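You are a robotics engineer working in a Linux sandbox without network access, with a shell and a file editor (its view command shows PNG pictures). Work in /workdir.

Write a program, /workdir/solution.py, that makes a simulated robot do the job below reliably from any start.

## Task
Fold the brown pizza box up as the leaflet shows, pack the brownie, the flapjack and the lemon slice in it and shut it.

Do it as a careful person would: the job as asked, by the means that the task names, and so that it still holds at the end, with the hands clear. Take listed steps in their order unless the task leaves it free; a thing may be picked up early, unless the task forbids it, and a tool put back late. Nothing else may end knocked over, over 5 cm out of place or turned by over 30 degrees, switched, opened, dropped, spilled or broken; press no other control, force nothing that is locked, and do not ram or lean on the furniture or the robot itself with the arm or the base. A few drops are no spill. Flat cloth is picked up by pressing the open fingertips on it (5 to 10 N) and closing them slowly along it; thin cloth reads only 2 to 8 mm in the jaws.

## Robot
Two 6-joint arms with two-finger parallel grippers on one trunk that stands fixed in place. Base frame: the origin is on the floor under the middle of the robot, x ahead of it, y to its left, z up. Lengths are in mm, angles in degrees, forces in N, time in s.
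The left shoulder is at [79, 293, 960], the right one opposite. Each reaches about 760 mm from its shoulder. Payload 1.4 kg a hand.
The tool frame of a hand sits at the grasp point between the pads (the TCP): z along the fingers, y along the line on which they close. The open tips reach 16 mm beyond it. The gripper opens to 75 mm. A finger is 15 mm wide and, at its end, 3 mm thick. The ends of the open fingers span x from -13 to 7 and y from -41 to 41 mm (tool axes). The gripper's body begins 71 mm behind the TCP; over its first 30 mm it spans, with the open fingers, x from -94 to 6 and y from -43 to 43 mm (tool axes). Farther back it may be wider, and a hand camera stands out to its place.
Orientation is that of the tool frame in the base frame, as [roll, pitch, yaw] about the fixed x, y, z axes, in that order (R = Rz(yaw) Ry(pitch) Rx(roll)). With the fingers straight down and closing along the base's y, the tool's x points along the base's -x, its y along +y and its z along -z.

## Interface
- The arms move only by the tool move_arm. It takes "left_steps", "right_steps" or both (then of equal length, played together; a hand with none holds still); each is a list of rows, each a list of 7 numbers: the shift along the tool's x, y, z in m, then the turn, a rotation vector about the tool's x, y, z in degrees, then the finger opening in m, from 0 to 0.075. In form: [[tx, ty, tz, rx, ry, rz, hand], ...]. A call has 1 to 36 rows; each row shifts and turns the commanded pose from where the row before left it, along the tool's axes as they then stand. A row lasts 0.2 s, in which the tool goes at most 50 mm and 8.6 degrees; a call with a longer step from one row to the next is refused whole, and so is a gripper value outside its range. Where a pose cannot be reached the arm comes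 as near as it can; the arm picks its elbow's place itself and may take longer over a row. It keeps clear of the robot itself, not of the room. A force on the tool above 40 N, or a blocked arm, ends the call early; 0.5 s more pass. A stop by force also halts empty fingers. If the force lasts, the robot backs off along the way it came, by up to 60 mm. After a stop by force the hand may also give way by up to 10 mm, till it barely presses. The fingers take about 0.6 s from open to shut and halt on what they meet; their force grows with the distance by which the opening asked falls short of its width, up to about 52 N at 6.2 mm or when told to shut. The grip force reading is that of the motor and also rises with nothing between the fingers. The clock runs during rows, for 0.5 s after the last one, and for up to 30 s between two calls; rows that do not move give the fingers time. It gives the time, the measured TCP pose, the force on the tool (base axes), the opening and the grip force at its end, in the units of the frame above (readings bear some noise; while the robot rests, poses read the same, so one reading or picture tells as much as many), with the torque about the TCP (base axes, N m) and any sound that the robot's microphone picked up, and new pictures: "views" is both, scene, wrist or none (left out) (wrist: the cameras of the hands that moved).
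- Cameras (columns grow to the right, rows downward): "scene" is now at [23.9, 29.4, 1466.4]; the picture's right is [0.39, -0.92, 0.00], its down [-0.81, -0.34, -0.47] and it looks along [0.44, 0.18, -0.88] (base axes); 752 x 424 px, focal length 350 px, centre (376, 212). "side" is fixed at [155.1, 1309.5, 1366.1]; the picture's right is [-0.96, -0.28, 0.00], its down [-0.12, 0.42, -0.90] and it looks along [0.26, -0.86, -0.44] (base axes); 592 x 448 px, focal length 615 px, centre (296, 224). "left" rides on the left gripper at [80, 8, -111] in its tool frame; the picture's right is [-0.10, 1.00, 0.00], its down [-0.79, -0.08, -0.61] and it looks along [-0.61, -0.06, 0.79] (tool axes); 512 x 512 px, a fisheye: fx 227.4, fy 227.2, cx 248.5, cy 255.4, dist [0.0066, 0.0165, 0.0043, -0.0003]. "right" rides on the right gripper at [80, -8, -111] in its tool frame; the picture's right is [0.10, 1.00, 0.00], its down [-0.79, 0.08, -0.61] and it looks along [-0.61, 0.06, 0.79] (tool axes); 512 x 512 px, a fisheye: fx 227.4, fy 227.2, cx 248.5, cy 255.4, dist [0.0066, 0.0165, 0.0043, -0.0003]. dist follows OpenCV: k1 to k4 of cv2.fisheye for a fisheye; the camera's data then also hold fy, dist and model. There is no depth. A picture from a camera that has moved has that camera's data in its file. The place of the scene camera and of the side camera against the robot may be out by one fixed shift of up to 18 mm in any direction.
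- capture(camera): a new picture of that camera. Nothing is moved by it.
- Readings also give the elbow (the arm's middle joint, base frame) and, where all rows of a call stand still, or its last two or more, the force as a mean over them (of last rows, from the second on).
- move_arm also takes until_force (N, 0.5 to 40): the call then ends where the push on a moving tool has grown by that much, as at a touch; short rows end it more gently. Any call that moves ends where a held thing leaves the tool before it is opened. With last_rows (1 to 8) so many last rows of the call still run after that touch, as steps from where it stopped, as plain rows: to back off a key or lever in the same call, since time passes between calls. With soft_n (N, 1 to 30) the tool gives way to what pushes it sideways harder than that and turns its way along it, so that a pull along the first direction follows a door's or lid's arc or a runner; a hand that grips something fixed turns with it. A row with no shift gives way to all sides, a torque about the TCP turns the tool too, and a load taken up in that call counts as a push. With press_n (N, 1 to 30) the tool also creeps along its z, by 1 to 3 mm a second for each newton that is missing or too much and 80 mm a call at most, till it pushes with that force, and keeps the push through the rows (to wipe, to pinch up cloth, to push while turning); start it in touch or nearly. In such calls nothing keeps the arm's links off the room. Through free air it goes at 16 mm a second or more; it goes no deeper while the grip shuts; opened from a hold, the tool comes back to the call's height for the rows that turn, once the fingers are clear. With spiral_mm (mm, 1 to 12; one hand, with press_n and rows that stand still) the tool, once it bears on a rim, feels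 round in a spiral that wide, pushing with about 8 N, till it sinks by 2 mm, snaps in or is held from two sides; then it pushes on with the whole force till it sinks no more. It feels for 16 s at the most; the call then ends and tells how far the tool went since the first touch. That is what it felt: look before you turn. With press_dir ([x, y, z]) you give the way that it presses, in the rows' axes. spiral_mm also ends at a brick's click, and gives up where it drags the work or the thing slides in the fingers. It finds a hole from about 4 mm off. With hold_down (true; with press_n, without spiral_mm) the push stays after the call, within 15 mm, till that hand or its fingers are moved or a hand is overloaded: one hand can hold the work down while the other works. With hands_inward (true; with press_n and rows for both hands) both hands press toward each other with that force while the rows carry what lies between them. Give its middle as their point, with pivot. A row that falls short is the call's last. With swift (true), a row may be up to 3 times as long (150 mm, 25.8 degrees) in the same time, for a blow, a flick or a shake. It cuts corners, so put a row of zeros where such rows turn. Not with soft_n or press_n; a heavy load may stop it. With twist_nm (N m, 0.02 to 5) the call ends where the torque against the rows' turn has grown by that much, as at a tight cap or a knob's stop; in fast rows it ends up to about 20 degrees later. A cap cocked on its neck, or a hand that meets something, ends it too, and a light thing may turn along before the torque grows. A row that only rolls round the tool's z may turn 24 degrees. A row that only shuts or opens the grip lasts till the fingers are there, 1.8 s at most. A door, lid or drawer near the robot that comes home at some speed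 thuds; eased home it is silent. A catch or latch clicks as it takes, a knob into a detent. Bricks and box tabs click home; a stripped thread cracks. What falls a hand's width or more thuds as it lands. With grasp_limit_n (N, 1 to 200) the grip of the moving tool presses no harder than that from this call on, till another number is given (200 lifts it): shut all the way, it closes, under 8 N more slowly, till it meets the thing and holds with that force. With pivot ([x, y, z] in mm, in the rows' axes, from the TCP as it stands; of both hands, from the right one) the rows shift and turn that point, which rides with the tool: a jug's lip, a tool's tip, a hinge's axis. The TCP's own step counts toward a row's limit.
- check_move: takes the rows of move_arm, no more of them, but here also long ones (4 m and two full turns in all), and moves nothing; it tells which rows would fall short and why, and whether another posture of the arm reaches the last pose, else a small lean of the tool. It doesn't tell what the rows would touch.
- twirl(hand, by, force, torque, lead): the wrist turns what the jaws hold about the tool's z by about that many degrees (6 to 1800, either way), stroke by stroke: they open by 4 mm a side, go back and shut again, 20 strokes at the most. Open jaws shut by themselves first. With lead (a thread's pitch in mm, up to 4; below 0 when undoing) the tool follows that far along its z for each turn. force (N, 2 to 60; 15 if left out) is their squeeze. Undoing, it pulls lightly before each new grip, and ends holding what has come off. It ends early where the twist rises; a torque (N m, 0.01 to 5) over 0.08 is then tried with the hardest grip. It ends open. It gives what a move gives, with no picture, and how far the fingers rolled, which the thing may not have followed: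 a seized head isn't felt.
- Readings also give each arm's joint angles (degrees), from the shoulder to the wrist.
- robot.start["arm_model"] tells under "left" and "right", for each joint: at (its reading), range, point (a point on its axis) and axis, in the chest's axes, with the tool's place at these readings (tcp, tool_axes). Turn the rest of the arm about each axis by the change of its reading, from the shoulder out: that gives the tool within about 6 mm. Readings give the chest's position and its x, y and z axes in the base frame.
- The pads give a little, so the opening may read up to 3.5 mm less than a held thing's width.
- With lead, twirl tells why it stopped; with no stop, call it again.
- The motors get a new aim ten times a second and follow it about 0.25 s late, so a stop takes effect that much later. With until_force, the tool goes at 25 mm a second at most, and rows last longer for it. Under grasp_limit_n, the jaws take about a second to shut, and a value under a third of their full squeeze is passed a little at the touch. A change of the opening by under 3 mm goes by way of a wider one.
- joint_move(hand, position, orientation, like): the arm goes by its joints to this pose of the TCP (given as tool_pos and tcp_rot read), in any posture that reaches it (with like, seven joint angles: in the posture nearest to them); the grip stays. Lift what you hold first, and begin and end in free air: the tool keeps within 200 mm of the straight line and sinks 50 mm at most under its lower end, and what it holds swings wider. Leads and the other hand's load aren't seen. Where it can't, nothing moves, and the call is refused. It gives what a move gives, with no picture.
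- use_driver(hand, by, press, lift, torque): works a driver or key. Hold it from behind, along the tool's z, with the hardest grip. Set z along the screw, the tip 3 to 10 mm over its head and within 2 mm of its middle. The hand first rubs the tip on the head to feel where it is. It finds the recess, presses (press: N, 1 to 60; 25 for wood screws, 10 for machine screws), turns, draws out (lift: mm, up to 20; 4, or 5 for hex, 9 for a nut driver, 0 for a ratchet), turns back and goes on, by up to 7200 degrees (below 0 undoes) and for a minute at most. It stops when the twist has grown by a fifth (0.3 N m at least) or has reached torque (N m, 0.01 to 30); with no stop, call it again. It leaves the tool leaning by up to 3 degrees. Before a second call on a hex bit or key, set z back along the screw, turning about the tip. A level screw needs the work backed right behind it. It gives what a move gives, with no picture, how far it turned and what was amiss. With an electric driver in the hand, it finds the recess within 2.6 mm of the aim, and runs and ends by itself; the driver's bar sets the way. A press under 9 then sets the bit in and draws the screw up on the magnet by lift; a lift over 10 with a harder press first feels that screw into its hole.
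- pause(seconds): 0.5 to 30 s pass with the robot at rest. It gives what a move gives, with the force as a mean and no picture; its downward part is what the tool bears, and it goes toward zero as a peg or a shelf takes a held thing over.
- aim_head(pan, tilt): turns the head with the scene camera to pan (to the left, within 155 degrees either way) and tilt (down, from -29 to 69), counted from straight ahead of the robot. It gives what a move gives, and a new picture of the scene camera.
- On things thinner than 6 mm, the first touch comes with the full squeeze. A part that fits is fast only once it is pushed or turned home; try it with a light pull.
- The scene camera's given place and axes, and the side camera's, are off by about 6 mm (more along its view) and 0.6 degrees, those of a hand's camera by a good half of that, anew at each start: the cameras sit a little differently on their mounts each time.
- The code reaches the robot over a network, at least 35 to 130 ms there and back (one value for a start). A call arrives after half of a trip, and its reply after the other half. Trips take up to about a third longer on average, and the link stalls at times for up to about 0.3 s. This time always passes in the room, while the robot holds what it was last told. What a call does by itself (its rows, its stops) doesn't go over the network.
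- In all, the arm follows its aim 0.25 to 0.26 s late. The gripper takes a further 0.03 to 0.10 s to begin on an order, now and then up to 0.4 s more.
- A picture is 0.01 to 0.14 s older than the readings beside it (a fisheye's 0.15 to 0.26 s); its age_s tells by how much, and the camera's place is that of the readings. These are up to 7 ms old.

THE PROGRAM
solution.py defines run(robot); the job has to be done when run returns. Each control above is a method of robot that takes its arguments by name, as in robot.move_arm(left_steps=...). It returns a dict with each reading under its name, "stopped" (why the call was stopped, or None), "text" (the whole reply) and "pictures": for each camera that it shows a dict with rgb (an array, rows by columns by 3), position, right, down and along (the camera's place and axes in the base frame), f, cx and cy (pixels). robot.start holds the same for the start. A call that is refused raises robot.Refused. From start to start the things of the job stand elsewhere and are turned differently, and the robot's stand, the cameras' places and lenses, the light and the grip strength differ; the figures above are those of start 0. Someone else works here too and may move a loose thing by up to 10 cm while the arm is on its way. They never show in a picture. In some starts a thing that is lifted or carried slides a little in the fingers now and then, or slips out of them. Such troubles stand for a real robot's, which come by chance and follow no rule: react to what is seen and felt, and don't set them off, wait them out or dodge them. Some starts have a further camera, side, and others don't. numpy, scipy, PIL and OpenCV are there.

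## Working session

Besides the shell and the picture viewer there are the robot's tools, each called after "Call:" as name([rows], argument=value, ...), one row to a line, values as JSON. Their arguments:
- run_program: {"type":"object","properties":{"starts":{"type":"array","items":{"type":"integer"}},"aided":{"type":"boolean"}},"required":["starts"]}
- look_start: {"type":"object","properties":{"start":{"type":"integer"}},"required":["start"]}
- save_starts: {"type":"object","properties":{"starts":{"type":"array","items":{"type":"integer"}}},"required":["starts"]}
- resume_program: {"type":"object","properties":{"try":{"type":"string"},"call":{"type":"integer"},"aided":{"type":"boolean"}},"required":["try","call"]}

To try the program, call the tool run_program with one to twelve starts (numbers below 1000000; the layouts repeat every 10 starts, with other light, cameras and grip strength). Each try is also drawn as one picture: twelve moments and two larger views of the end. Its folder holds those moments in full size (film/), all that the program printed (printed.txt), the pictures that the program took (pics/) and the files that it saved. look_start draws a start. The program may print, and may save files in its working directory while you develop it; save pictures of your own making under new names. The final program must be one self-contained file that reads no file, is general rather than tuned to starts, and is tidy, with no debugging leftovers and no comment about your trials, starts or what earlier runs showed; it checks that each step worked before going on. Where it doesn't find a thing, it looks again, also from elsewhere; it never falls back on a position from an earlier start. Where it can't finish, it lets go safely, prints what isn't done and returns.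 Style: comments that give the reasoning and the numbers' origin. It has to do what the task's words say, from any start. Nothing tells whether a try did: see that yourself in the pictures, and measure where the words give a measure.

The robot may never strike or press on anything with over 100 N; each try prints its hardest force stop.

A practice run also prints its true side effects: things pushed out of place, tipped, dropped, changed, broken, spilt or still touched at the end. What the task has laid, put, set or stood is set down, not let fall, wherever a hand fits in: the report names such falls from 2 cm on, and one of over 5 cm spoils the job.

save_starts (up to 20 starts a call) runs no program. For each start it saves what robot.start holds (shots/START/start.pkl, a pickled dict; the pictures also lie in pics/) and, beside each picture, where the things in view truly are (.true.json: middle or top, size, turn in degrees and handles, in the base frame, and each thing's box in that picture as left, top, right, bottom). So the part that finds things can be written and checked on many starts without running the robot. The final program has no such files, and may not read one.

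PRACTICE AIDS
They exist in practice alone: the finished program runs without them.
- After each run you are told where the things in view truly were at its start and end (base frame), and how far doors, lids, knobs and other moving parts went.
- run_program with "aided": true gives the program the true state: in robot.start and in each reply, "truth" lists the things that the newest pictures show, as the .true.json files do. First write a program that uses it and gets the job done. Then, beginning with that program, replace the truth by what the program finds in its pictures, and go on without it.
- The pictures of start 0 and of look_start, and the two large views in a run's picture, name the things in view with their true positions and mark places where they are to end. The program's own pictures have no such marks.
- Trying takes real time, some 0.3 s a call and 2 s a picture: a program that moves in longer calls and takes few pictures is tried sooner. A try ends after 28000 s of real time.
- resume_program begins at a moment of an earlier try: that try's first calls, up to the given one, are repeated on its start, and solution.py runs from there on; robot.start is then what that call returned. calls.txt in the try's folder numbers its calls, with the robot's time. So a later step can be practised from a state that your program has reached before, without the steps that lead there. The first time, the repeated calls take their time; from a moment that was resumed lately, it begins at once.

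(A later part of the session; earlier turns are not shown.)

Call:
run_program(starts=[64,65,66,67,68,74,70,72,73,79,81,85], aided=true)

```text
start 64: the program ran to its end; ended at 1008 s after 467 calls; force stops 0; side effects: brownie was dropped, not set down; picture: runs/080_start64/film.png
truly, at the start (base frame, mm): brown pizza box middle [389.0, 133.0, 741.0], turned -11.0 degrees; brownie middle [327.0, -165.0, 750.0], turned 137.0 degrees; brown pizza box inside top [389.0, 135.0, 743.0], turned -11.0 degrees; flapjack middle [475.0, -177.0, 750.0], turned 128.0 degrees; lemon slice middle [594.0, -144.0, 750.0], turned 126.0 degrees; brown pizza box left side middle [273.0, 156.0, 741.0], turned to 0.0 degrees (shut 90.0, open 0.0); brown pizza box inner wall middle [353.0, -46.0, 741.0], turned to -0.0 degrees (shut 90.0, open 0.0); brown pizza box front wall middle [365.0, 12.0, 741.0], turned to -0.0 degrees (shut 90.0, open 0.0); brown pizza box left front ear middle [249.0, 35.0, 741.0], turned to -0.0 degrees (shut 90.0, open 0.0); brown pizza box wall top middle [359.0, -17.0, 741.0], turned to -0.0 degrees (shut 90.0, open 0.0); brown pizza box left back ear middle [296.0, 276.0, 741.0], turned to 0.0 degrees (shut 90.0, open 0.0); brown pizza box back wall middle [412.0, 254.0, 741.0], turned to -0.0 degrees (shut 90.0, open 0.0); brown pizza box right side middle [505.0, 110.0, 741.0], turned to 0.0 degrees (shut 90.0, open 0.0); brown pizza box right front ear middle [481.0, -10.0, 741.0], turned to -0.0 degrees (shut 90.0, open 0.0); brown pizza box right back ear middle [528.0, 230.0, 741.0], turned to 0.0 degrees (shut 90.0, open 0.0); brown pizza box lid middle [435.0, 370.0, 741.0], turned to 0.0 degrees (shut 90.0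, open 0.0)
truly, at the end (base frame, mm): brown pizza box middle [428.0, 11.0, 741.0], turned 20.0 degrees; brownie middle [361.0, -135.0, 750.0], turned 112.0 degrees; brown pizza box inside top [428.0, 12.0, 743.0], turned 20.0 degrees; flapjack middle [403.0, 66.0, 753.0], turned -163.0 degrees; lemon slice middle [594.0, -144.0, 750.0], turned 126.0 degrees; brown pizza box lid flap middle [329.0, 279.0, 895.0], turned to 68.0 degrees (shut 90.0, open 0.0); brown pizza box lid middle [353.0, 214.0, 821.0], turned to 5.7 degrees (shut 90.0, open 0.0); brown pizza box right lid wing middle [438.0, 236.0, 840.0], turned to 89.8 degrees (shut 90.0, open 0.0); brown pizza box left lid wing middle [274.0, 175.0, 840.0], turned to 89.4 degrees (shut 90.0, open 0.0); brown pizza box back wall middle [387.0, 123.0, 755.0], turned to 29.7 degrees (shut 90.0, open 0.0); brown pizza box right back ear middle [454.0, 122.0, 769.0], turned to 86.0 degrees (shut 90.0, open 0.0); brown pizza box left back ear middle [337.0, 76.0, 769.0], turned to 89.9 degrees (shut 90.0, open 0.0); brown pizza box left front ear middle [402.0, -99.0, 769.0], turned to 89.6 degrees (shut 90.0, open 0.0)
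truly, parts that move: brown pizza box left side turns from 90 (shut) to 0 (open) degrees: 0 at the start, 0 to 145.5 on the way, 88.9 at the end; brown pizza box inner wall turns from 90 (shut) to 0 (open) degrees: -0 at the start, -0 to 107.6 on the way, 96.7 at the end; brown pizza box front wall turns from 90 (shut) to 0 (open) degrees: -0 at the start, -0.1 to 90.6 on the way, 89.5 at the end; brown pizza box left front ear turns from 90 (shut) to 0 (open) degrees: -0 at the start, -25.7 to 147.3 on the way, 89.6 at the end; brown pizza box wall top turns from 90 (shut) to 0 (open) degrees: -0 at the start, -0.2 to 98.3 on the way, 82.5 at the end; brown pizza box left back ear turns from 90 (shut) to 0 (open) degrees: 0 at the start, -25.7 to 152.6 on the way, 89.9 at the end; brown pizza box back wall turns from 90 (shut) to 0 (open) degrees: -0 at the start, -2.4 to 33.7 on the way, 29.7 at the end; brown pizza box right side turns from 90 (shut) to 0 (open) degrees: 0 at the start, 0 to 143.3 on the way, 88.9 at the end
packing the brownie: a move was cut short: stopped in row 11 (right hand): the held thing left the tool; the commanded pose is now the measured one
pack the cakes: packing the brownie did not work
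Not done: pack the cakes; shut the lid

start 65: the program ran to its end; ended at 1146 s after 529 calls; force stops 1, the hardest at 42 N; side effects: none; picture: runs/080_start65/film.png
truly, at the start (base frame, mm): brown pizza box middle [479.0, 292.0, 741.0], turned 21.0 degrees; brownie middle [408.0, -150.0, 750.0], turned -4.0 degrees; brown pizza box inside top [479.0, 294.0, 743.0], turned 21.0 degrees; flapjack middle [396.0, -24.0, 750.0], turned -55.0 degrees; lemon slice middle [528.0, -44.0, 750.0], turned 160.0 degrees; brown pizza box left side middle [369.0, 250.0, 741.0], turned to 0.0 degrees (shut 90.0, open 0.0); brown pizza box left back ear middle [325.0, 365.0, 741.0], turned to 0.0 degrees (shut 90.0, open 0.0); brown pizza box left front ear middle [413.0, 136.0, 741.0], turned to -0.0 degrees (shut 90.0, open 0.0); brown pizza box back wall middle [435.0, 407.0, 741.0], turned to -0.0 degrees (shut 90.0, open 0.0); brown pizza box left lid wing middle [291.0, 482.0, 741.0], turned to 0.0 degrees (shut 90.0, open 0.0); brown pizza box front wall middle [523.0, 177.0, 741.0], turned to -0.0 degrees (shut 90.0, open 0.0); brown pizza box wall top middle [534.0, 149.0, 741.0], turned to -0.0 degrees (shut 90.0, open 0.0); brown pizza box lid middle [393.0, 518.0, 741.0], turned to 0.0 degrees (shut 90.0, open 0.0); brown pizza box inner wall middle [544.0, 122.0, 741.0], turned to -0.0 degrees (shut 90.0, open 0.0); brown pizza box right side middle [590.0, 334.0, 741.0], turned to 0.0 degrees (shut 90.0, open 0.0); brown pizza box right back ear middle [546.0, 449.0, 741.0], turned to 0.0 degrees (shut 90.0, open 0.0)
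truly, at the end (base frame, mm): brown pizza box middle [425.0, 83.0, 741.0], turned 6.0 degrees; brownie middle [404.0, 86.0, 753.0], turned 7.0 degrees; brown pizza box inside top [425.0, 85.0, 743.0], turned 6.0 degrees; flapjack middle [407.0, 143.0, 753.0], turned -177.0 degrees; lemon slice middle [414.0, 32.0, 753.0], turned -173.0 degrees; brown pizza box left back ear middle [354.0, 170.0, 768.0], turned to 89.5 degrees (shut 90.0, open 0.0); brown pizza box back wall middle [415.0, 180.0, 768.0], turned to 88.5 degrees (shut 90.0, open 0.0); brown pizza box right back ear middle [478.0, 183.0, 768.0], turned to 89.5 degrees (shut 90.0, open 0.0); brown pizza box lid middle [425.0, 90.0, 791.0], turned to 93.6 degrees (shut 90.0, open 0.0); brown pizza box left lid wing middle [338.0, 78.0, 770.0], turned to 89.1 degrees (shut 90.0, open 0.0); brown pizza box left side middle [334.0, 74.0, 768.0], turned to 89.6 degrees (shut 90.0, open 0.0); brown pizza box right lid wing middle [512.0, 96.0, 770.0], turned to 89.3 degrees (shut 90.0, open 0.0); brown pizza box right side middle [517.0, 93.0, 768.0], turned to 89.6 degrees (shut 90.0, open 0.0); brown pizza box wall top middle [435.0, -10.0, 795.0], turned to 81.0 degrees (shut 90.0, open 0.0); brown pizza box left front ear middle [373.0, -16.0, 768.0], turned to 89.6 degrees (shut 90.0, open 0.0); brown pizza box lid flap middle [434.0, -2.0, 766.0], turned to 86.4 degrees (shut 90.0, open 0.0)
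truly, parts that move: brown pizza box left side turns from 90 (shut) to 0 (open) degrees: 0 at the start, 0 to 142 on the way, 89.6 at the end; brown pizza box left back ear turns from 90 (shut) to 0 (open) degrees: 0 at the start, -15.2 to 151.3 on the way, 89.5 at the end; brown pizza box left front ear turns from 90 (shut) to 0 (open) degrees: -0 at the start, -15.2 to 149.3 on the way, 89.6 at the end; brown pizza box back wall turns from 90 (shut) to 0 (open) degrees: -0 at the start, -1.1 to 90.5 on the way, 88.5 at the end; brown pizza box left lid wing turns from 90 (shut) to 0 (open) degrees: 0 at the start, -0.1 to 151 on the way, 89.1 at the end; brown pizza box front wall turns from 90 (shut) to 0 (open) degrees: -0 at the start, -0.2 to 90.7 on the way, 89.5 at the end; brown pizza box wall top turns from 90 (shut) to 0 (open) degrees: -0 at the start, -0.2 to 98 on the way, 81 at the end; brown pizza box lid turns from 90 (shut) to 0 (open) degrees: 0 at the start, -1.3 to 93.6 on the way, 93.6 at the end
packing the flapjack: a move was cut short: stopped in row 3 (right hand): the force on the tool passed its limit at 42 N (the readings are from after the stop); the commanded pose is now the measured one
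The box is folded, packed and shut.

start 66: the program ran to its end; ended at 1028 s after 477 calls; force stops 0; side effects: none; picture: runs/080_start66/film.png
truly, at the start (base frame, mm): brown pizza box middle [492.0, 44.0, 741.0], turned 18.0 degrees; brownie middle [371.0, -211.0, 750.0], turned 83.0 degrees; brown pizza box inside top [492.0, 46.0, 743.0], turned 18.0 degrees; flapjack middle [484.0, -273.0, 750.0], turned -77.0 degrees; lemon slice middle [611.0, -240.0, 750.0], turned 16.0 degrees; brown pizza box left back ear middle [342.0, 124.0, 741.0], turned to 0.0 degrees (shut 90.0, open 0.0); brown pizza box left side middle [380.0, 7.0, 741.0], turned to 0.0 degrees (shut 90.0, open 0.0); brown pizza box left front ear middle [418.0, -109.0, 741.0], turned to -0.0 degrees (shut 90.0, open 0.0); brown pizza box left lid wing middle [314.0, 243.0, 741.0], turned to 0.0 degrees (shut 90.0, open 0.0); brown pizza box inner wall middle [549.0, -130.0, 741.0], turned to -0.0 degrees (shut 90.0, open 0.0); brown pizza box wall top middle [540.0, -102.0, 741.0], turned to -0.0 degrees (shut 90.0, open 0.0); brown pizza box back wall middle [454.0, 161.0, 741.0], turned to -0.0 degrees (shut 90.0, open 0.0); brown pizza box front wall middle [531.0, -73.0, 741.0], turned to -0.0 degrees (shut 90.0, open 0.0); brown pizza box lid middle [417.0, 273.0, 741.0], turned to 0.0 degrees (shut 90.0, open 0.0); brown pizza box right back ear middle [567.0, 197.0, 741.0], turned to 0.0 degrees (shut 90.0, open 0.0); brown pizza box right side middle [605.0, 81.0, 741.0], turned to 0.0 degrees (shut 90.0, open 0.0)
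truly, at the end (base frame, mm): brown pizza box middle [435.0, 90.0, 741.0], turned 7.0 degrees; brownie middle [424.0, 150.0, 753.0], turned 4.0 degrees; brown pizza box inside top [435.0, 92.0, 743.0], turned 7.0 degrees; flapjack middle [435.0, 41.0, 753.0], turned 9.0 degrees; lemon slice middle [424.0, 93.0, 753.0], turned 7.0 degrees; brown pizza box left back ear middle [362.0, 175.0, 768.0], turned to 89.6 degrees (shut 90.0, open 0.0); brown pizza box back wall middle [423.0, 186.0, 768.0], turned to 89.9 degrees (shut 90.0, open 0.0); brown pizza box right back ear middle [486.0, 191.0, 768.0], turned to 89.6 degrees (shut 90.0, open 0.0); brown pizza box lid middle [434.0, 95.0, 791.0], turned to 92.2 degrees (shut 90.0, open 0.0); brown pizza box left lid wing middle [348.0, 82.0, 770.0], turned to 89.0 degrees (shut 90.0, open 0.0); brown pizza box left side middle [344.0, 79.0, 768.0], turned to 89.5 degrees (shut 90.0, open 0.0); brown pizza box right lid wing middle [521.0, 103.0, 770.0], turned to 89.4 degrees (shut 90.0, open 0.0); brown pizza box right side middle [526.0, 101.0, 768.0], turned to 89.5 degrees (shut 90.0, open 0.0); brown pizza box wall top middle [446.0, -2.0, 795.0], turned to 79.8 degrees (shut 90.0, open 0.0); brown pizza box left front ear middle [384.0, -10.0, 768.0], turned to 89.6 degrees (shut 90.0, open 0.0); brown pizza box lid flap middle [445.0, 5.0, 766.0], turned to 88.1 degrees (shut 90.0, open 0.0)
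truly, parts that move: brown pizza box left back ear turns from 90 (shut) to 0 (open) degrees: 0 at the start, -12.3 to 151.8 on the way, 89.6 at the end; brown pizza box left side turns from 90 (shut) to 0 (open) degrees: 0 at the start, 0 to 140.6 on the way, 89.5 at the end; brown pizza box left front ear turns from 90 (shut) to 0 (open) degrees: -0 at the start, -12.4 to 152.5 on the way, 89.6 at the end; brown pizza box left lid wing turns from 90 (shut) to 0 (open) degrees: 0 at the start, -0.2 to 151.2 on the way, 89 at the end; brown pizza box inner wall turns from 90 (shut) to 0 (open) degrees: -0 at the start, -0 to 109.9 on the way, 99.3 at the end; brown pizza box wall top turns from 90 (shut) to 0 (open) degrees: -0 at the start, -0.4 to 96.9 on the way, 79.8 at the end; brown pizza box back wall turns from 90 (shut) to 0 (open) degrees: -0 at the start, -2.6 to 90.5 on the way, 89.9 at the end; brown pizza box front wall turns from 90 (shut) to 0 (open) degrees: -0 at the start, -0.1 to 90.9 on the way, 89.6 at the end
The box is folded, packed and shut.

start 67: the program ran to its end; ended at 1113 s after 510 calls; force stops 0; side effects: none; picture: runs/080_start67/film.png
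truly, at the start (base frame, mm): brown pizza box middle [444.0, 280.0, 741.0], turned 12.0 degrees; brownie middle [331.0, -145.0, 750.0], turned -84.0 degrees; brown pizza box inside top [444.0, 282.0, 743.0], turned 12.0 degrees; flapjack middle [580.0, -145.0, 750.0], turned -82.0 degrees; lemon slice middle [432.0, -47.0, 750.0], turned 159.0 degrees; brown pizza box left side middle [329.0, 255.0, 741.0], turned to 0.0 degrees (shut 90.0, open 0.0); brown pizza box left front ear middle [355.0, 136.0, 741.0], turned to -0.0 degrees (shut 90.0, open 0.0); brown pizza box left back ear middle [303.0, 375.0, 741.0], turned to 0.0 degrees (shut 90.0, open 0.0); brown pizza box front wall middle [470.0, 160.0, 741.0], turned to -0.0 degrees (shut 90.0, open 0.0); brown pizza box back wall middle [419.0, 401.0, 741.0], turned to -0.0 degrees (shut 90.0, open 0.0); brown pizza box wall top middle [476.0, 130.0, 741.0], turned to -0.0 degrees (shut 90.0, open 0.0); brown pizza box inner wall middle [483.0, 102.0, 741.0], turned to -0.0 degrees (shut 90.0, open 0.0); brown pizza box left lid wing middle [288.0, 497.0, 741.0], turned to 0.0 degrees (shut 90.0, open 0.0); brown pizza box right side middle [560.0, 305.0, 741.0], turned to 0.0 degrees (shut 90.0, open 0.0); brown pizza box lid middle [394.0, 516.0, 741.0], turned to 0.0 degrees (shut 90.0, open 0.0); brown pizza box right front ear middle [585.0, 185.0, 741.0], turned to -0.0 degrees (shut 90.0, open 0.0)
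truly, at the end (base frame, mm): brown pizza box middle [418.0, 82.0, 741.0], turned 5.0 degrees; brownie middle [407.0, 32.0, 753.0], turned -175.0 degrees; brown pizza box inside top [418.0, 84.0, 743.0], turned 5.0 degrees; flapjack middle [412.0, 90.0, 753.0], turned -174.0 degrees; lemon slice middle [403.0, 143.0, 753.0], turned -177.0 degrees; brown pizza box left back ear middle [348.0, 170.0, 768.0], turned to 89.5 degrees (shut 90.0, open 0.0); brown pizza box back wall middle [410.0, 179.0, 768.0], turned to 89.0 degrees (shut 90.0, open 0.0); brown pizza box right back ear middle [472.0, 180.0, 768.0], turned to 89.5 degrees (shut 90.0, open 0.0); brown pizza box lid middle [417.0, 88.0, 791.0], turned to 93.1 degrees (shut 90.0, open 0.0); brown pizza box left lid wing middle [330.0, 78.0, 770.0], turned to 88.4 degrees (shut 90.0, open 0.0); brown pizza box left side middle [327.0, 74.0, 768.0], turned to 89.5 degrees (shut 90.0, open 0.0); brown pizza box right lid wing middle [505.0, 92.0, 770.0], turned to 89.4 degrees (shut 90.0, open 0.0); brown pizza box right side middle [509.0, 90.0, 768.0], turned to 89.5 degrees (shut 90.0, open 0.0); brown pizza box wall top middle [426.0, -11.0, 795.0], turned to 80.7 degrees (shut 90.0, open 0.0); brown pizza box left front ear middle [364.0, -16.0, 768.0], turned to 89.6 degrees (shut 90.0, open 0.0); brown pizza box lid flap middle [425.0, -3.0, 766.0], turned to 87.0 degrees (shut 90.0, open 0.0)
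truly, parts that move: brown pizza box left side turns from 90 (shut) to 0 (open) degrees: 0 at the start, 0 to 145.9 on the way, 89.5 at the end; brown pizza box left front ear turns from 90 (shut) to 0 (open) degrees: -0 at the start, -26.8 to 146.3 on the way, 89.6 at the end; brown pizza box left back ear turns from 90 (shut) to 0 (open) degrees: 0 at the start, -26.8 to 149.6 on the way, 89.5 at the end; brown pizza box front wall turns from 90 (shut) to 0 (open) degrees: -0 at the start, -0.1 to 90.5 on the way, 89.5 at the end; brown pizza box back wall turns from 90 (shut) to 0 (open) degrees: -0 at the start, -1.7 to 90.5 on the way, 89 at the end; brown pizza box wall top turns from 90 (shut) to 0 (open) degrees: -0 at the start, -0.2 to 98.1 on the way, 80.7 at the end; brown pizza box inner wall turns from 90 (shut) to 0 (open) degrees: -0 at the start, -0 to 109.7 on the way, 98.5 at the end; brown pizza box left lid wing turns from 90 (shut) to 0 (open) degrees: 0 at the start, -1.1 to 150.7 on the way, 88.4 at the end
The box is folded, packed and shut.

start 68: the program ran to its end; ended at 1120 s after 505 calls; force stops 0; side effects: none; picture: runs/080_start68/film.png
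truly, at the start (base frame, mm): brown pizza box middle [457.0, 251.0, 741.0], turned -16.0 degrees; brownie middle [398.0, -256.0, 750.0], turned -160.0 degrees; brown pizza box inside top [458.0, 253.0, 743.0], turned -16.0 degrees; flapjack middle [479.0, -40.0, 750.0], turned 124.0 degrees; lemon slice middle [634.0, -75.0, 750.0], turned -105.0 degrees; brown pizza box left front ear middle [309.0, 167.0, 741.0], turned to -0.0 degrees (shut 90.0, open 0.0); brown pizza box left side middle [344.0, 285.0, 741.0], turned to 0.0 degrees (shut 90.0, open 0.0); brown pizza box front wall middle [422.0, 133.0, 741.0], turned to -0.0 degrees (shut 90.0, open 0.0); brown pizza box wall top middle [414.0, 104.0, 741.0], turned to -0.0 degrees (shut 90.0, open 0.0); brown pizza box inner wall middle [405.0, 76.0, 741.0], turned to -0.0 degrees (shut 90.0, open 0.0); brown pizza box left back ear middle [379.0, 402.0, 741.0], turned to 0.0 degrees (shut 90.0, open 0.0); brown pizza box back wall middle [492.0, 369.0, 741.0], turned to -0.0 degrees (shut 90.0, open 0.0); brown pizza box right front ear middle [535.0, 100.0, 741.0], turned to -0.0 degrees (shut 90.0, open 0.0); brown pizza box right side middle [570.0, 218.0, 741.0], turned to 0.0 degrees (shut 90.0, open 0.0); brown pizza box right back ear middle [605.0, 335.0, 741.0], turned to 0.0 degrees (shut 90.0, open 0.0); brown pizza box left lid wing middle [423.0, 517.0, 741.0], turned to 0.0 degrees (shut 90.0, open 0.0)
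truly, at the end (base frame, mm): brown pizza box middle [416.0, 83.0, 741.0], turned 5.0 degrees; brownie middle [389.0, 141.0, 753.0], turned -166.0 degrees; brown pizza box inside top [416.0, 85.0, 743.0], turned 5.0 degrees; flapjack middle [416.0, 33.0, 753.0], turned 10.0 degrees; lemon slice middle [396.0, 84.0, 753.0], turned -174.0 degrees; brown pizza box left back ear middle [345.0, 170.0, 768.0], turned to 89.6 degrees (shut 90.0, open 0.0); brown pizza box back wall middle [407.0, 180.0, 768.0], turned to 89.4 degrees (shut 90.0, open 0.0); brown pizza box right back ear middle [469.0, 182.0, 768.0], turned to 89.6 degrees (shut 90.0, open 0.0); brown pizza box lid middle [416.0, 89.0, 791.0], turned to 92.6 degrees (shut 90.0, open 0.0); brown pizza box left lid wing middle [329.0, 78.0, 770.0], turned to 89.6 degrees (shut 90.0, open 0.0); brown pizza box left side middle [325.0, 75.0, 768.0], turned to 89.5 degrees (shut 90.0, open 0.0); brown pizza box right lid wing middle [503.0, 94.0, 770.0], turned to 88.5 degrees (shut 90.0, open 0.0); brown pizza box right side middle [508.0, 92.0, 768.0], turned to 89.5 degrees (shut 90.0, open 0.0); brown pizza box wall top middle [425.0, -10.0, 795.0], turned to 83.6 degrees (shut 90.0, open 0.0); brown pizza box left front ear middle [363.0, -16.0, 768.0], turned to 89.6 degrees (shut 90.0, open 0.0); brown pizza box lid flap middle [424.0, -2.0, 766.0], turned to 87.5 degrees (shut 90.0, open 0.0)
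truly, parts that move: brown pizza box left front ear turns from 90 (shut) to 0 (open) degrees: -0 at the start, -16.5 to 150.7 on the way, 89.6 at the end; brown pizza box left side turns from 90 (shut) to 0 (open) degrees: 0 at the start, 0 to 142.2 on the way, 89.5 at the end; brown pizza box front wall turns from 90 (shut) to 0 (open) degrees: -0 at the start, -0.1 to 90.5 on the way, 89.5 at the end; brown pizza box wall top turns from 90 (shut) to 0 (open) degrees: -0 at the start, -0.2 to 98.2 on the way, 83.6 at the end; brown pizza box inner wall turns from 90 (shut) to 0 (open) degrees: -0 at the start, -0 to 109.2 on the way, 95.6 at the end; brown pizza box left back ear turns from 90 (shut) to 0 (open) degrees: 0 at the start, -16.4 to 153.2 on the way, 89.6 at the end; brown pizza box back wall turns from 90 (shut) to 0 (open) degrees: -0 at the start, -2.7 to 90.5 on the way, 89.4 at the end; brown pizza box right front ear turns from 90 (shut) to 0 (open) degrees: -0 at the start, -23.4 to 151.4 on the way, 89.6 at the end
The box is folded, packed and shut.

start 74: the program ran to its end; ended at 1065 s after 481 calls; force stops 0; side effects: none; picture: runs/080_start74/film.png
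truly, at the start (base frame, mm): brown pizza box middle [389.0, 133.0, 741.0], turned -11.0 degrees; brownie middle [327.0, -165.0, 750.0], turned 137.0 degrees; brown pizza box inside top [389.0, 135.0, 743.0], turned -11.0 degrees; flapjack middle [475.0, -177.0, 750.0], turned 128.0 degrees; lemon slice middle [594.0, -144.0, 750.0], turned 126.0 degrees; brown pizza box left side middle [273.0, 156.0, 741.0], turned to 0.0 degrees (shut 90.0, open 0.0); brown pizza box left front ear middle [249.0, 35.0, 741.0], turned to -0.0 degrees (shut 90.0, open 0.0); brown pizza box front wall middle [365.0, 12.0, 741.0], turned to -0.0 degrees (shut 90.0, open 0.0); brown pizza box inner wall middle [353.0, -46.0, 741.0], turned to -0.0 degrees (shut 90.0, open 0.0); brown pizza box wall top middle [359.0, -17.0, 741.0], turned to -0.0 degrees (shut 90.0, open 0.0); brown pizza box left back ear middle [296.0, 276.0, 741.0], turned to 0.0 degrees (shut 90.0, open 0.0); brown pizza box back wall middle [412.0, 254.0, 741.0], turned to -0.0 degrees (shut 90.0, open 0.0); brown pizza box right side middle [505.0, 110.0, 741.0], turned to 0.0 degrees (shut 90.0, open 0.0); brown pizza box right front ear middle [481.0, -10.0, 741.0], turned to -0.0 degrees (shut 90.0, open 0.0); brown pizza box right back ear middle [528.0, 230.0, 741.0], turned to 0.0 degrees (shut 90.0, open 0.0); brown pizza box lid middle [435.0, 370.0, 741.0], turned to 0.0 degrees (shut 90.0, open 0.0)
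truly, at the end (base frame, mm): brown pizza box middle [424.0, 84.0, 741.0], turned 4.0 degrees; brownie middle [414.0, 34.0, 753.0], turned -173.0 degrees; brown pizza box inside top [424.0, 86.0, 743.0], turned 4.0 degrees; flapjack middle [407.0, 147.0, 753.0], turned -178.0 degrees; lemon slice middle [405.0, 90.0, 753.0], turned -176.0 degrees; brown pizza box left back ear middle [355.0, 173.0, 768.0], turned to 89.5 degrees (shut 90.0, open 0.0); brown pizza box back wall middle [417.0, 181.0, 768.0], turned to 88.7 degrees (shut 90.0, open 0.0); brown pizza box right back ear middle [479.0, 182.0, 768.0], turned to 89.5 degrees (shut 90.0, open 0.0); brown pizza box lid middle [424.0, 90.0, 791.0], turned to 93.3 degrees (shut 90.0, open 0.0); brown pizza box left lid wing middle [337.0, 81.0, 770.0], turned to 89.4 degrees (shut 90.0, open 0.0); brown pizza box left side middle [333.0, 77.0, 768.0], turned to 89.5 degrees (shut 90.0, open 0.0); brown pizza box right lid wing middle [511.0, 94.0, 770.0], turned to 89.4 degrees (shut 90.0, open 0.0); brown pizza box right side middle [516.0, 91.0, 768.0], turned to 89.5 degrees (shut 90.0, open 0.0); brown pizza box wall top middle [431.0, -9.0, 795.0], turned to 79.0 degrees (shut 90.0, open 0.0); brown pizza box left front ear middle [369.0, -14.0, 768.0], turned to 89.6 degrees (shut 90.0, open 0.0); brown pizza box lid flap middle [431.0, -1.0, 766.0], turned to 86.7 degrees (shut 90.0, open 0.0)
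truly, parts that move: brown pizza box left side turns from 90 (shut) to 0 (open) degrees: 0 at the start, 0 to 141.7 on the way, 89.5 at the end; brown pizza box left front ear turns from 90 (shut) to 0 (open) degrees: -0 at the start, -14.6 to 150.6 on the way, 89.6 at the end; brown pizza box front wall turns from 90 (shut) to 0 (open) degrees: -0 at the start, -0.1 to 90.7 on the way, 89.6 at the end; brown pizza box inner wall turns from 90 (shut) to 0 (open) degrees: -0 at the start, -0 to 110.7 on the way, 100.1 at the end; brown pizza box wall top turns from 90 (shut) to 0 (open) degrees: -0 at the start, -0.2 to 98.3 on the way, 79 at the end; brown pizza box left back ear turns from 90 (shut) to 0 (open) degrees: 0 at the start, -14.6 to 155.8 on the way, 89.5 at the end; brown pizza box back wall turns from 90 (shut) to 0 (open) degrees: -0 at the start, -1.4 to 90.5 on the way, 88.7 at the end; brown pizza box right side turns from 90 (shut) to 0 (open) degrees: 0 at the start, 0 to 143.3 on the way, 89.5 at the end
The box is folded, packed and shut.

start 70: the program ran to its end; ended at 1131 s after 491 calls; force stops 0; side effects: lemon slice was let fall 4 cm into its place; picture: runs/080_start70/film.png
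truly, at the start (base frame, mm): brown pizza box middle [458.0, 228.0, 741.0], turned -4.0 degrees; brownie middle [405.0, -169.0, 750.0], turned -7.0 degrees; brown pizza box inside top [458.0, 230.0, 743.0], turned -4.0 degrees; flapjack middle [408.0, -67.0, 750.0], turned -80.0 degrees; lemon slice middle [685.0, -142.0, 750.0], turned 64.0 degrees; brown pizza box left front ear middle [332.0, 114.0, 741.0], turned to -0.0 degrees (shut 90.0, open 0.0); brown pizza box left side middle [340.0, 236.0, 741.0], turned to 0.0 degrees (shut 90.0, open 0.0); brown pizza box front wall middle [450.0, 105.0, 741.0], turned to -0.0 degrees (shut 90.0, open 0.0); brown pizza box wall top middle [448.0, 75.0, 741.0], turned to -0.0 degrees (shut 90.0, open 0.0); brown pizza box inner wall middle [446.0, 46.0, 741.0], turned to -0.0 degrees (shut 90.0, open 0.0); brown pizza box left back ear middle [348.0, 358.0, 741.0], turned to 0.0 degrees (shut 90.0, open 0.0); brown pizza box back wall middle [466.0, 351.0, 741.0], turned to -0.0 degrees (shut 90.0, open 0.0); brown pizza box right front ear middle [567.0, 98.0, 741.0], turned to -0.0 degrees (shut 90.0, open 0.0); brown pizza box right side middle [576.0, 220.0, 741.0], turned to 0.0 degrees (shut 90.0, open 0.0); brown pizza box left lid wing middle [367.0, 480.0, 741.0], turned to 0.0 degrees (shut 90.0, open 0.0); brown pizza box right back ear middle [584.0, 342.0, 741.0], turned to 0.0 degrees (shut 90.0, open 0.0)
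truly, at the end (base frame, mm): brown pizza box middle [420.0, 83.0, 741.0], turned 6.0 degrees; brownie middle [388.0, 141.0, 753.0], turned 20.0 degrees; brown pizza box inside top [420.0, 85.0, 743.0], turned 6.0 degrees; flapjack middle [419.0, 34.0, 753.0], turned -171.0 degrees; lemon slice middle [425.0, 37.0, 774.0], turned 0.0 degrees; brown pizza box left back ear middle [347.0, 169.0, 768.0], turned to 89.6 degrees (shut 90.0, open 0.0); brown pizza box back wall middle [409.0, 180.0, 768.0], turned to 89.4 degrees (shut 90.0, open 0.0); brown pizza box right back ear middle [471.0, 183.0, 768.0], turned to 89.6 degrees (shut 90.0, open 0.0); brown pizza box lid middle [419.0, 89.0, 791.0], turned to 92.7 degrees (shut 90.0, open 0.0); brown pizza box left lid wing middle [333.0, 76.0, 770.0], turned to 89.8 degrees (shut 90.0, open 0.0); brown pizza box left side middle [329.0, 73.0, 768.0], turned to 89.5 degrees (shut 90.0, open 0.0); brown pizza box right lid wing middle [506.0, 96.0, 770.0], turned to 89.2 degrees (shut 90.0, open 0.0); brown pizza box right side middle [511.0, 94.0, 768.0], turned to 89.5 degrees (shut 90.0, open 0.0); brown pizza box wall top middle [430.0, -10.0, 795.0], turned to 79.8 degrees (shut 90.0, open 0.0); brown pizza box left front ear middle [368.0, -16.0, 768.0], turned to 89.6 degrees (shut 90.0, open 0.0); brown pizza box lid flap middle [429.0, -2.0, 766.0], turned to 87.4 degrees (shut 90.0, open 0.0)
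truly, parts that move: brown pizza box left front ear turns from 90 (shut) to 0 (open) degrees: -0 at the start, -17.8 to 149.9 on the way, 89.6 at the end; brown pizza box left side turns from 90 (shut) to 0 (open) degrees: 0 at the start, 0 to 142.6 on the way, 89.5 at the end; brown pizza box front wall turns from 90 (shut) to 0 (open) degrees: -0 at the start, -0.1 to 90.7 on the way, 89.6 at the end; brown pizza box wall top turns from 90 (shut) to 0 (open) degrees: -0 at the start, -0.3 to 97.9 on the way, 79.8 at the end; brown pizza box inner wall turns from 90 (shut) to 0 (open) degrees: -0 at the start, -0 to 110.2 on the way, 99.3 at the end; brown pizza box left back ear turns from 90 (shut) to 0 (open) degrees: 0 at the start, -17.7 to 149.8 on the way, 89.6 at the end; brown pizza box back wall turns from 90 (shut) to 0 (open) degrees: -0 at the start, -0.9 to 90.5 on the way, 89.4 at the end; brown pizza box right front ear turns from 90 (shut) to 0 (open) degrees: -0 at the start, -14.6 to 146.7 on the way, 89.6 at the end
moving the flapjack aside: a move was cut short: stopped in row 8 (right hand): the held thing left the tool; the commanded pose is now the measured one
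packing the lemon slice: a move was cut short: stopped in row 11 (right hand): the held thing left the tool; the commanded pose is now the measured one
The box is folded, packed and shut.

start 72: the program ran to its end; ended at 1224 s after 562 calls; force stops 0; side effects: none; picture: runs/080_start72/film.png
truly, at the start (base frame, mm): brown pizza box middle [497.0, 46.0, 741.0], turned 17.0 degrees; brownie middle [374.0, -317.0, 750.0], turned 42.0 degrees; brown pizza box inside top [497.0, 48.0, 743.0], turned 17.0 degrees; flapjack middle [518.0, -269.0, 750.0], turned 28.0 degrees; lemon slice middle [666.0, -298.0, 750.0], turned 90.0 degrees; brown pizza box left back ear middle [349.0, 129.0, 741.0], turned to 0.0 degrees (shut 90.0, open 0.0); brown pizza box left side middle [384.0, 12.0, 741.0], turned to 0.0 degrees (shut 90.0, open 0.0); brown pizza box back wall middle [462.0, 164.0, 741.0], turned to -0.0 degrees (shut 90.0, open 0.0); brown pizza box left lid wing middle [324.0, 249.0, 741.0], turned to 0.0 degrees (shut 90.0, open 0.0); brown pizza box left front ear middle [420.0, -105.0, 741.0], turned to -0.0 degrees (shut 90.0, open 0.0); brown pizza box lid middle [428.0, 277.0, 741.0], turned to 0.0 degrees (shut 90.0, open 0.0); brown pizza box front wall middle [533.0, -72.0, 741.0], turned to -0.0 degrees (shut 90.0, open 0.0); brown pizza box right back ear middle [575.0, 197.0, 741.0], turned to 0.0 degrees (shut 90.0, open 0.0); brown pizza box wall top middle [541.0, -101.0, 741.0], turned to -0.0 degrees (shut 90.0, open 0.0); brown pizza box right side middle [611.0, 80.0, 741.0], turned to 0.0 degrees (shut 90.0, open 0.0); brown pizza box inner wall middle [550.0, -129.0, 741.0], turned to -0.0 degrees (shut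 90.0, open 0.0)
truly, at the end (base frame, mm): brown pizza box middle [426.0, 78.0, 741.0], turned 5.0 degrees; brownie middle [415.0, 27.0, 753.0], turned 5.0 degrees; brown pizza box inside top [426.0, 80.0, 743.0], turned 5.0 degrees; flapjack middle [418.0, 139.0, 753.0], turned 0.0 degrees; lemon slice middle [416.0, 81.0, 753.0], turned 4.0 degrees; brown pizza box left back ear middle [357.0, 165.0, 768.0], turned to 92.5 degrees (shut 90.0, open 0.0); brown pizza box back wall middle [419.0, 175.0, 768.0], turned to 89.3 degrees (shut 90.0, open 0.0); brown pizza box right back ear middle [481.0, 176.0, 768.0], turned to 89.6 degrees (shut 90.0, open 0.0); brown pizza box lid middle [426.0, 84.0, 791.0], turned to 92.8 degrees (shut 90.0, open 0.0); brown pizza box left lid wing middle [339.0, 74.0, 770.0], turned to 89.5 degrees (shut 90.0, open 0.0); brown pizza box left side middle [335.0, 71.0, 768.0], turned to 89.6 degrees (shut 90.0, open 0.0); brown pizza box right lid wing middle [513.0, 88.0, 770.0], turned to 89.1 degrees (shut 90.0, open 0.0); brown pizza box right side middle [518.0, 86.0, 768.0], turned to 89.5 degrees (shut 90.0, open 0.0); brown pizza box wall top middle [434.0, -15.0, 795.0], turned to 79.9 degrees (shut 90.0, open 0.0); brown pizza box left front ear middle [372.0, -20.0, 768.0], turned to 89.6 degrees (shut 90.0, open 0.0); brown pizza box lid flap middle [433.0, -7.0, 766.0], turned to 87.3 degrees (shut 90.0, open 0.0)
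truly, parts that move: brown pizza box left back ear turns from 90 (shut) to 0 (open) degrees: 0 at the start, -24.6 to 161.1 on the way, 92.5 at the end; brown pizza box left side turns from 90 (shut) to 0 (open) degrees: 0 at the start, 0 to 145.1 on the way, 89.6 at the end; brown pizza box back wall turns from 90 (shut) to 0 (open) degrees: -0 at the start, -2.8 to 90.5 on the way, 89.3 at the end; brown pizza box left lid wing turns from 90 (shut) to 0 (open) degrees: 0 at the start, -0.6 to 151.6 on the way, 89.5 at the end; brown pizza box left front ear turns from 90 (shut) to 0 (open) degrees: -0 at the start, -24.7 to 153.4 on the way, 89.6 at the end; brown pizza box lid turns from 90 (shut) to 0 (open) degrees: 0 at the start, -2.4 to 92.8 on the way, 92.8 at the end; brown pizza box front wall turns from 90 (shut) to 0 (open) degrees: -0 at the start, -1.2 to 90.6 on the way, 89.6 at the end; brown pizza box right back ear turns from 90 (shut) to 0 (open) degrees: 0 at the start, -14.4 to 146.8 on the way, 89.6 at the end
locking the front wall: INDUCED high
packing the lemon slice: a move was cut short: stopped in row 8 (right hand): the held thing left the tool; the commanded pose is now the measured one
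packing the lemon slice: something lies under the cake
packing the lemon slice: the fingers did not get the lemon slice across its width
shutting the lid: the lid is stuck half shut
The box is folded, packed and shut.

start 73: the program ran to its end; ended at 1507 s after 661 calls; force stops 0; side effects: none; picture: runs/080_start73/film.png
truly, at the start (base frame, mm): brown pizza box middle [457.0, 71.0, 741.0], turned 22.0 degrees; brownie middle [300.0, -272.0, 750.0], turned 165.0 degrees; brown pizza box inside top [456.0, 73.0, 743.0], turned 22.0 degrees; flapjack middle [467.0, -188.0, 750.0], turned -166.0 degrees; lemon slice middle [460.0, -303.0, 750.0], turned -168.0 degrees; brown pizza box left side middle [348.0, 26.0, 741.0], turned to 0.0 degrees (shut 90.0, open 0.0); brown pizza box left back ear middle [301.0, 140.0, 741.0], turned to 0.0 degrees (shut 90.0, open 0.0); brown pizza box left front ear middle [394.0, -87.0, 741.0], turned to -0.0 degrees (shut 90.0, open 0.0); brown pizza box back wall middle [410.0, 185.0, 741.0], turned to -0.0 degrees (shut 90.0, open 0.0); brown pizza box left lid wing middle [264.0, 257.0, 741.0], turned to 0.0 degrees (shut 90.0, open 0.0); brown pizza box front wall middle [504.0, -43.0, 741.0], turned to -0.0 degrees (shut 90.0, open 0.0); brown pizza box wall top middle [515.0, -70.0, 741.0], turned to -0.0 degrees (shut 90.0, open 0.0); brown pizza box lid middle [365.0, 294.0, 741.0], turned to 0.0 degrees (shut 90.0, open 0.0); brown pizza box inner wall middle [526.0, -98.0, 741.0], turned to -0.0 degrees (shut 90.0, open 0.0); brown pizza box right side middle [566.0, 116.0, 741.0], turned to 0.0 degrees (shut 90.0, open 0.0); brown pizza box right back ear middle [520.0, 230.0, 741.0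], turned to 0.0 degrees (shut 90.0, open 0.0)
truly, at the end (base frame, mm): brown pizza box middle [432.0, 102.0, 741.0], turned 5.0 degrees; brownie middle [300.0, -272.0, 750.0], turned 165.0 degrees; brown pizza box inside top [432.0, 104.0, 743.0], turned 5.0 degrees; flapjack middle [467.0, -188.0, 750.0], turned -166.0 degrees; lemon slice middle [460.0, -303.0, 750.0], turned -168.0 degrees; brown pizza box left lid wing middle [304.0, 337.0, 742.0], turned to 0.2 degrees (shut 90.0, open 0.0); brown pizza box lid flap middle [403.0, 456.0, 742.0], turned to 0.0 degrees (shut 90.0, open 0.0); brown pizza box lid middle [412.0, 343.0, 741.0], turned to -0.0 degrees (shut 90.0, open 0.0); brown pizza box left back ear middle [358.0, 192.0, 772.0], turned to 84.6 degrees (shut 90.0, open 0.0); brown pizza box back wall middle [422.0, 225.0, 741.0], turned to 0.0 degrees (shut 90.0, open 0.0); brown pizza box right lid wing middle [520.0, 355.0, 742.0], turned to 0.1 degrees (shut 90.0, open 0.0); brown pizza box right back ear middle [493.0, 202.0, 774.0], turned to 88.0 degrees (shut 90.0, open 0.0); brown pizza box left side middle [338.0, 94.0, 768.0], turned to 81.9 degrees (shut 90.0, open 0.0); brown pizza box right side middle [530.0, 110.0, 767.0], turned to 77.1 degrees (shut 90.0, open 0.0)
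truly, parts that move: brown pizza box left side turns from 90 (shut) to 0 (open) degrees: 0 at the start, 0 to 143.7 on the way, 81.9 at the end; brown pizza box left back ear turns from 90 (shut) to 0 (open) degrees: 0 at the start, -20.7 to 144.9 on the way, 84.6 at the end; brown pizza box left front ear turns from 90 (shut) to 0 (open) degrees: -0 at the start, -20.7 to 150.5 on the way, 116.3 at the end; brown pizza box back wall turns from 90 (shut) to 0 (open) degrees: -0 at the start, -0.5 to 0.1 on the way, 0 at the end; brown pizza box left lid wing turns from 90 (shut) to 0 (open) degrees: 0 at the start, 0 to 0.3 on the way, 0.2 at the end; brown pizza box front wall turns from 90 (shut) to 0 (open) degrees: -0 at the start, -0.1 to 91.1 on the way, 9.9 at the end; brown pizza box wall top turns from 90 (shut) to 0 (open) degrees: -0 at the start, -0.4 to 157.3 on the way, 154.7 at the end; brown pizza box lid turns from 90 (shut) to 0 (open) degrees: 0 at the start, -0.1 to 0.2 on the way, -0 at the end
locking the front wall: INDUCED 120.0
locking the front wall: the fingers did not get the front wall
locking the front wall: the fingers did not get the front wall
locking the front wall: the fingers did not get the front wall
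folding the ears in: sliding the box did not work
folding the ears in: sliding the box did not work
folding the ears in: sliding the box did not work
folding the ears in: sliding the box did not work
locking the front wall: folding the ears in did not work
roll the front wall over the ears: locking the front wall did not work
Not done: roll the front wall over the ears; raise the back wall and the lid; fold in the lid's wings and flap; pack the cakes; shut the lid

start 79: the program ran to its end; ended at 978 s after 430 calls; force stops 0; side effects: none; picture: runs/080_start79/film.png
truly, at the start (base frame, mm): brown pizza box middle [522.0, 115.0, 741.0], turned 9.0 degrees; brownie middle [409.0, -139.0, 750.0], turned -82.0 degrees; brown pizza box inside top [521.0, 116.0, 743.0], turned 9.0 degrees; flapjack middle [564.0, -153.0, 750.0], turned -129.0 degrees; lemon slice middle [704.0, -135.0, 750.0], turned -87.0 degrees; brown pizza box left side middle [405.0, 96.0, 741.0], turned to 0.0 degrees (shut 90.0, open 0.0); brown pizza box left back ear middle [386.0, 217.0, 741.0], turned to 0.0 degrees (shut 90.0, open 0.0); brown pizza box left front ear middle [425.0, -25.0, 741.0], turned to -0.0 degrees (shut 90.0, open 0.0); brown pizza box left lid wing middle [376.0, 339.0, 741.0], turned to 0.0 degrees (shut 90.0, open 0.0); brown pizza box back wall middle [502.0, 236.0, 741.0], turned to -0.0 degrees (shut 90.0, open 0.0); brown pizza box front wall middle [542.0, -7.0, 741.0], turned to -0.0 degrees (shut 90.0, open 0.0); brown pizza box lid middle [483.0, 353.0, 741.0], turned to 0.0 degrees (shut 90.0, open 0.0); brown pizza box wall top middle [546.0, -36.0, 741.0], turned to -0.0 degrees (shut 90.0, open 0.0); brown pizza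 box inner wall middle [551.0, -65.0, 741.0], turned to -0.0 degrees (shut 90.0, open 0.0); brown pizza box right side middle [638.0, 134.0, 741.0], turned to 0.0 degrees (shut 90.0, open 0.0); brown pizza box right back ear middle [619.0, 255.0, 741.0], turned to 0.0 degrees (shut 90.0, open 0.0)
truly, at the end (base frame, mm): brown pizza box middle [448.0, 91.0, 741.0], turned -13.0 degrees; brownie middle [325.0, -235.0, 750.0], turned -91.0 degrees; brown pizza box inside top [448.0, 92.0, 743.0], turned -13.0 degrees; flapjack middle [564.0, -153.0, 750.0], turned -129.0 degrees; lemon slice middle [704.0, -135.0, 750.0], turned -87.0 degrees; brown pizza box left lid wing middle [408.0, 305.0, 848.0], turned to 89.3 degrees (shut 90.0, open 0.0); brown pizza box lid flap middle [514.0, 379.0, 904.0], turned to 0.7 degrees (shut 90.0, open 0.0); brown pizza box lid middle [495.0, 296.0, 830.0], turned to 8.5 degrees (shut 90.0, open 0.0); brown pizza box left back ear middle [407.0, 195.0, 769.0], turned to 91.6 degrees (shut 90.0, open 0.0); brown pizza box right lid wing middle [578.0, 265.0, 848.0], turned to 89.5 degrees (shut 90.0, open 0.0); brown pizza box back wall middle [474.0, 207.0, 756.0], turned to 32.3 degrees (shut 90.0, open 0.0); brown pizza box left side middle [358.0, 111.0, 768.0], turned to 88.8 degrees (shut 90.0, open 0.0); brown pizza box right back ear middle [531.0, 170.0, 769.0], turned to 84.3 degrees (shut 90.0, open 0.0)
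truly, parts that move: brown pizza box left side turns from 90 (shut) to 0 (open) degrees: 0 at the start, 0 to 144.7 on the way, 88.8 at the end; brown pizza box left back ear turns from 90 (shut) to 0 (open) degrees: 0 at the start, -23.6 to 156.7 on the way, 91.6 at the end; brown pizza box left front ear turns from 90 (shut) to 0 (open) degrees: -0 at the start, -23.6 to 143.6 on the way, 89.6 at the end; brown pizza box left lid wing turns from 90 (shut) to 0 (open) degrees: 0 at the start, -0.6 to 151 on the way, 89.3 at the end; brown pizza box back wall turns from 90 (shut) to 0 (open) degrees: -0 at the start, -0.6 to 33.8 on the way, 32.3 at the end; brown pizza box front wall turns from 90 (shut) to 0 (open) degrees: -0 at the start, -0.1 to 90.6 on the way, 89.6 at the end; brown pizza box lid turns from 90 (shut) to 0 (open) degrees: 0 at the start, -1.3 to 27.1 on the way, 8.5 at the end; brown pizza box wall top turns from 90 (shut) to 0 (open) degrees: -0 at the start, -0.6 to 97.2 on the way, 79.4 at the end
folding the lid's flap: the left hand cannot reach [297. 252. 987.]
folding the lid's flap: the left hand cannot reach [297. 252. 986.]
folding the lid's flap: the left hand cannot reach [296. 253. 987.]
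folding the lid's flap: the left hand cannot reach [287. 247. 984.]
folding the lid's flap: the left hand cannot reach [ 585. -109. 1029.]
drawing back: a move was cut short: left hand out of reach, approached as far as the arm can: row 10 (row 10: the arm would meet the other arm; short by 31.0 mm and 8.0 degrees)
fold in the lid's wings and flap: folding the lid's flap did not work
Not done: fold in the lid's wings and flap; pack the cakes; shut the lid

start 81: the program ran to its end; ended at 1066 s after 477 calls; force stops 0; side effects: none; picture: runs/080_start81/film.png
truly, at the start (base frame, mm): brown pizza box middle [496.0, 136.0, 741.0], turned 2.0 degrees; brownie middle [418.0, -224.0, 750.0], turned 92.0 degrees; brown pizza box inside top [496.0, 137.0, 743.0], turned 2.0 degrees; flapjack middle [545.0, -190.0, 750.0], turned 36.0 degrees; lemon slice middle [711.0, -198.0, 750.0], turned 18.0 degrees; brown pizza box left front ear middle [381.0, 10.0, 741.0], turned to -0.0 degrees (shut 90.0, open 0.0); brown pizza box inner wall middle [501.0, -47.0, 741.0], turned to -0.0 degrees (shut 90.0, open 0.0); brown pizza box left side middle [378.0, 132.0, 741.0], turned to 0.0 degrees (shut 90.0, open 0.0); brown pizza box wall top middle [500.0, -17.0, 741.0], turned to -0.0 degrees (shut 90.0, open 0.0); brown pizza box front wall middle [499.0, 13.0, 741.0], turned to -0.0 degrees (shut 90.0, open 0.0); brown pizza box left back ear middle [374.0, 255.0, 741.0], turned to 0.0 degrees (shut 90.0, open 0.0); brown pizza box back wall middle [492.0, 259.0, 741.0], turned to -0.0 degrees (shut 90.0, open 0.0); brown pizza box right front ear middle [617.0, 17.0, 741.0], turned to -0.0 degrees (shut 90.0, open 0.0); brown pizza box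 left lid wing middle [381.0, 377.0, 741.0], turned to 0.0 degrees (shut 90.0, open 0.0); brown pizza box right side middle [614.0, 139.0, 741.0], turned to 0.0 degrees (shut 90.0, open 0.0)
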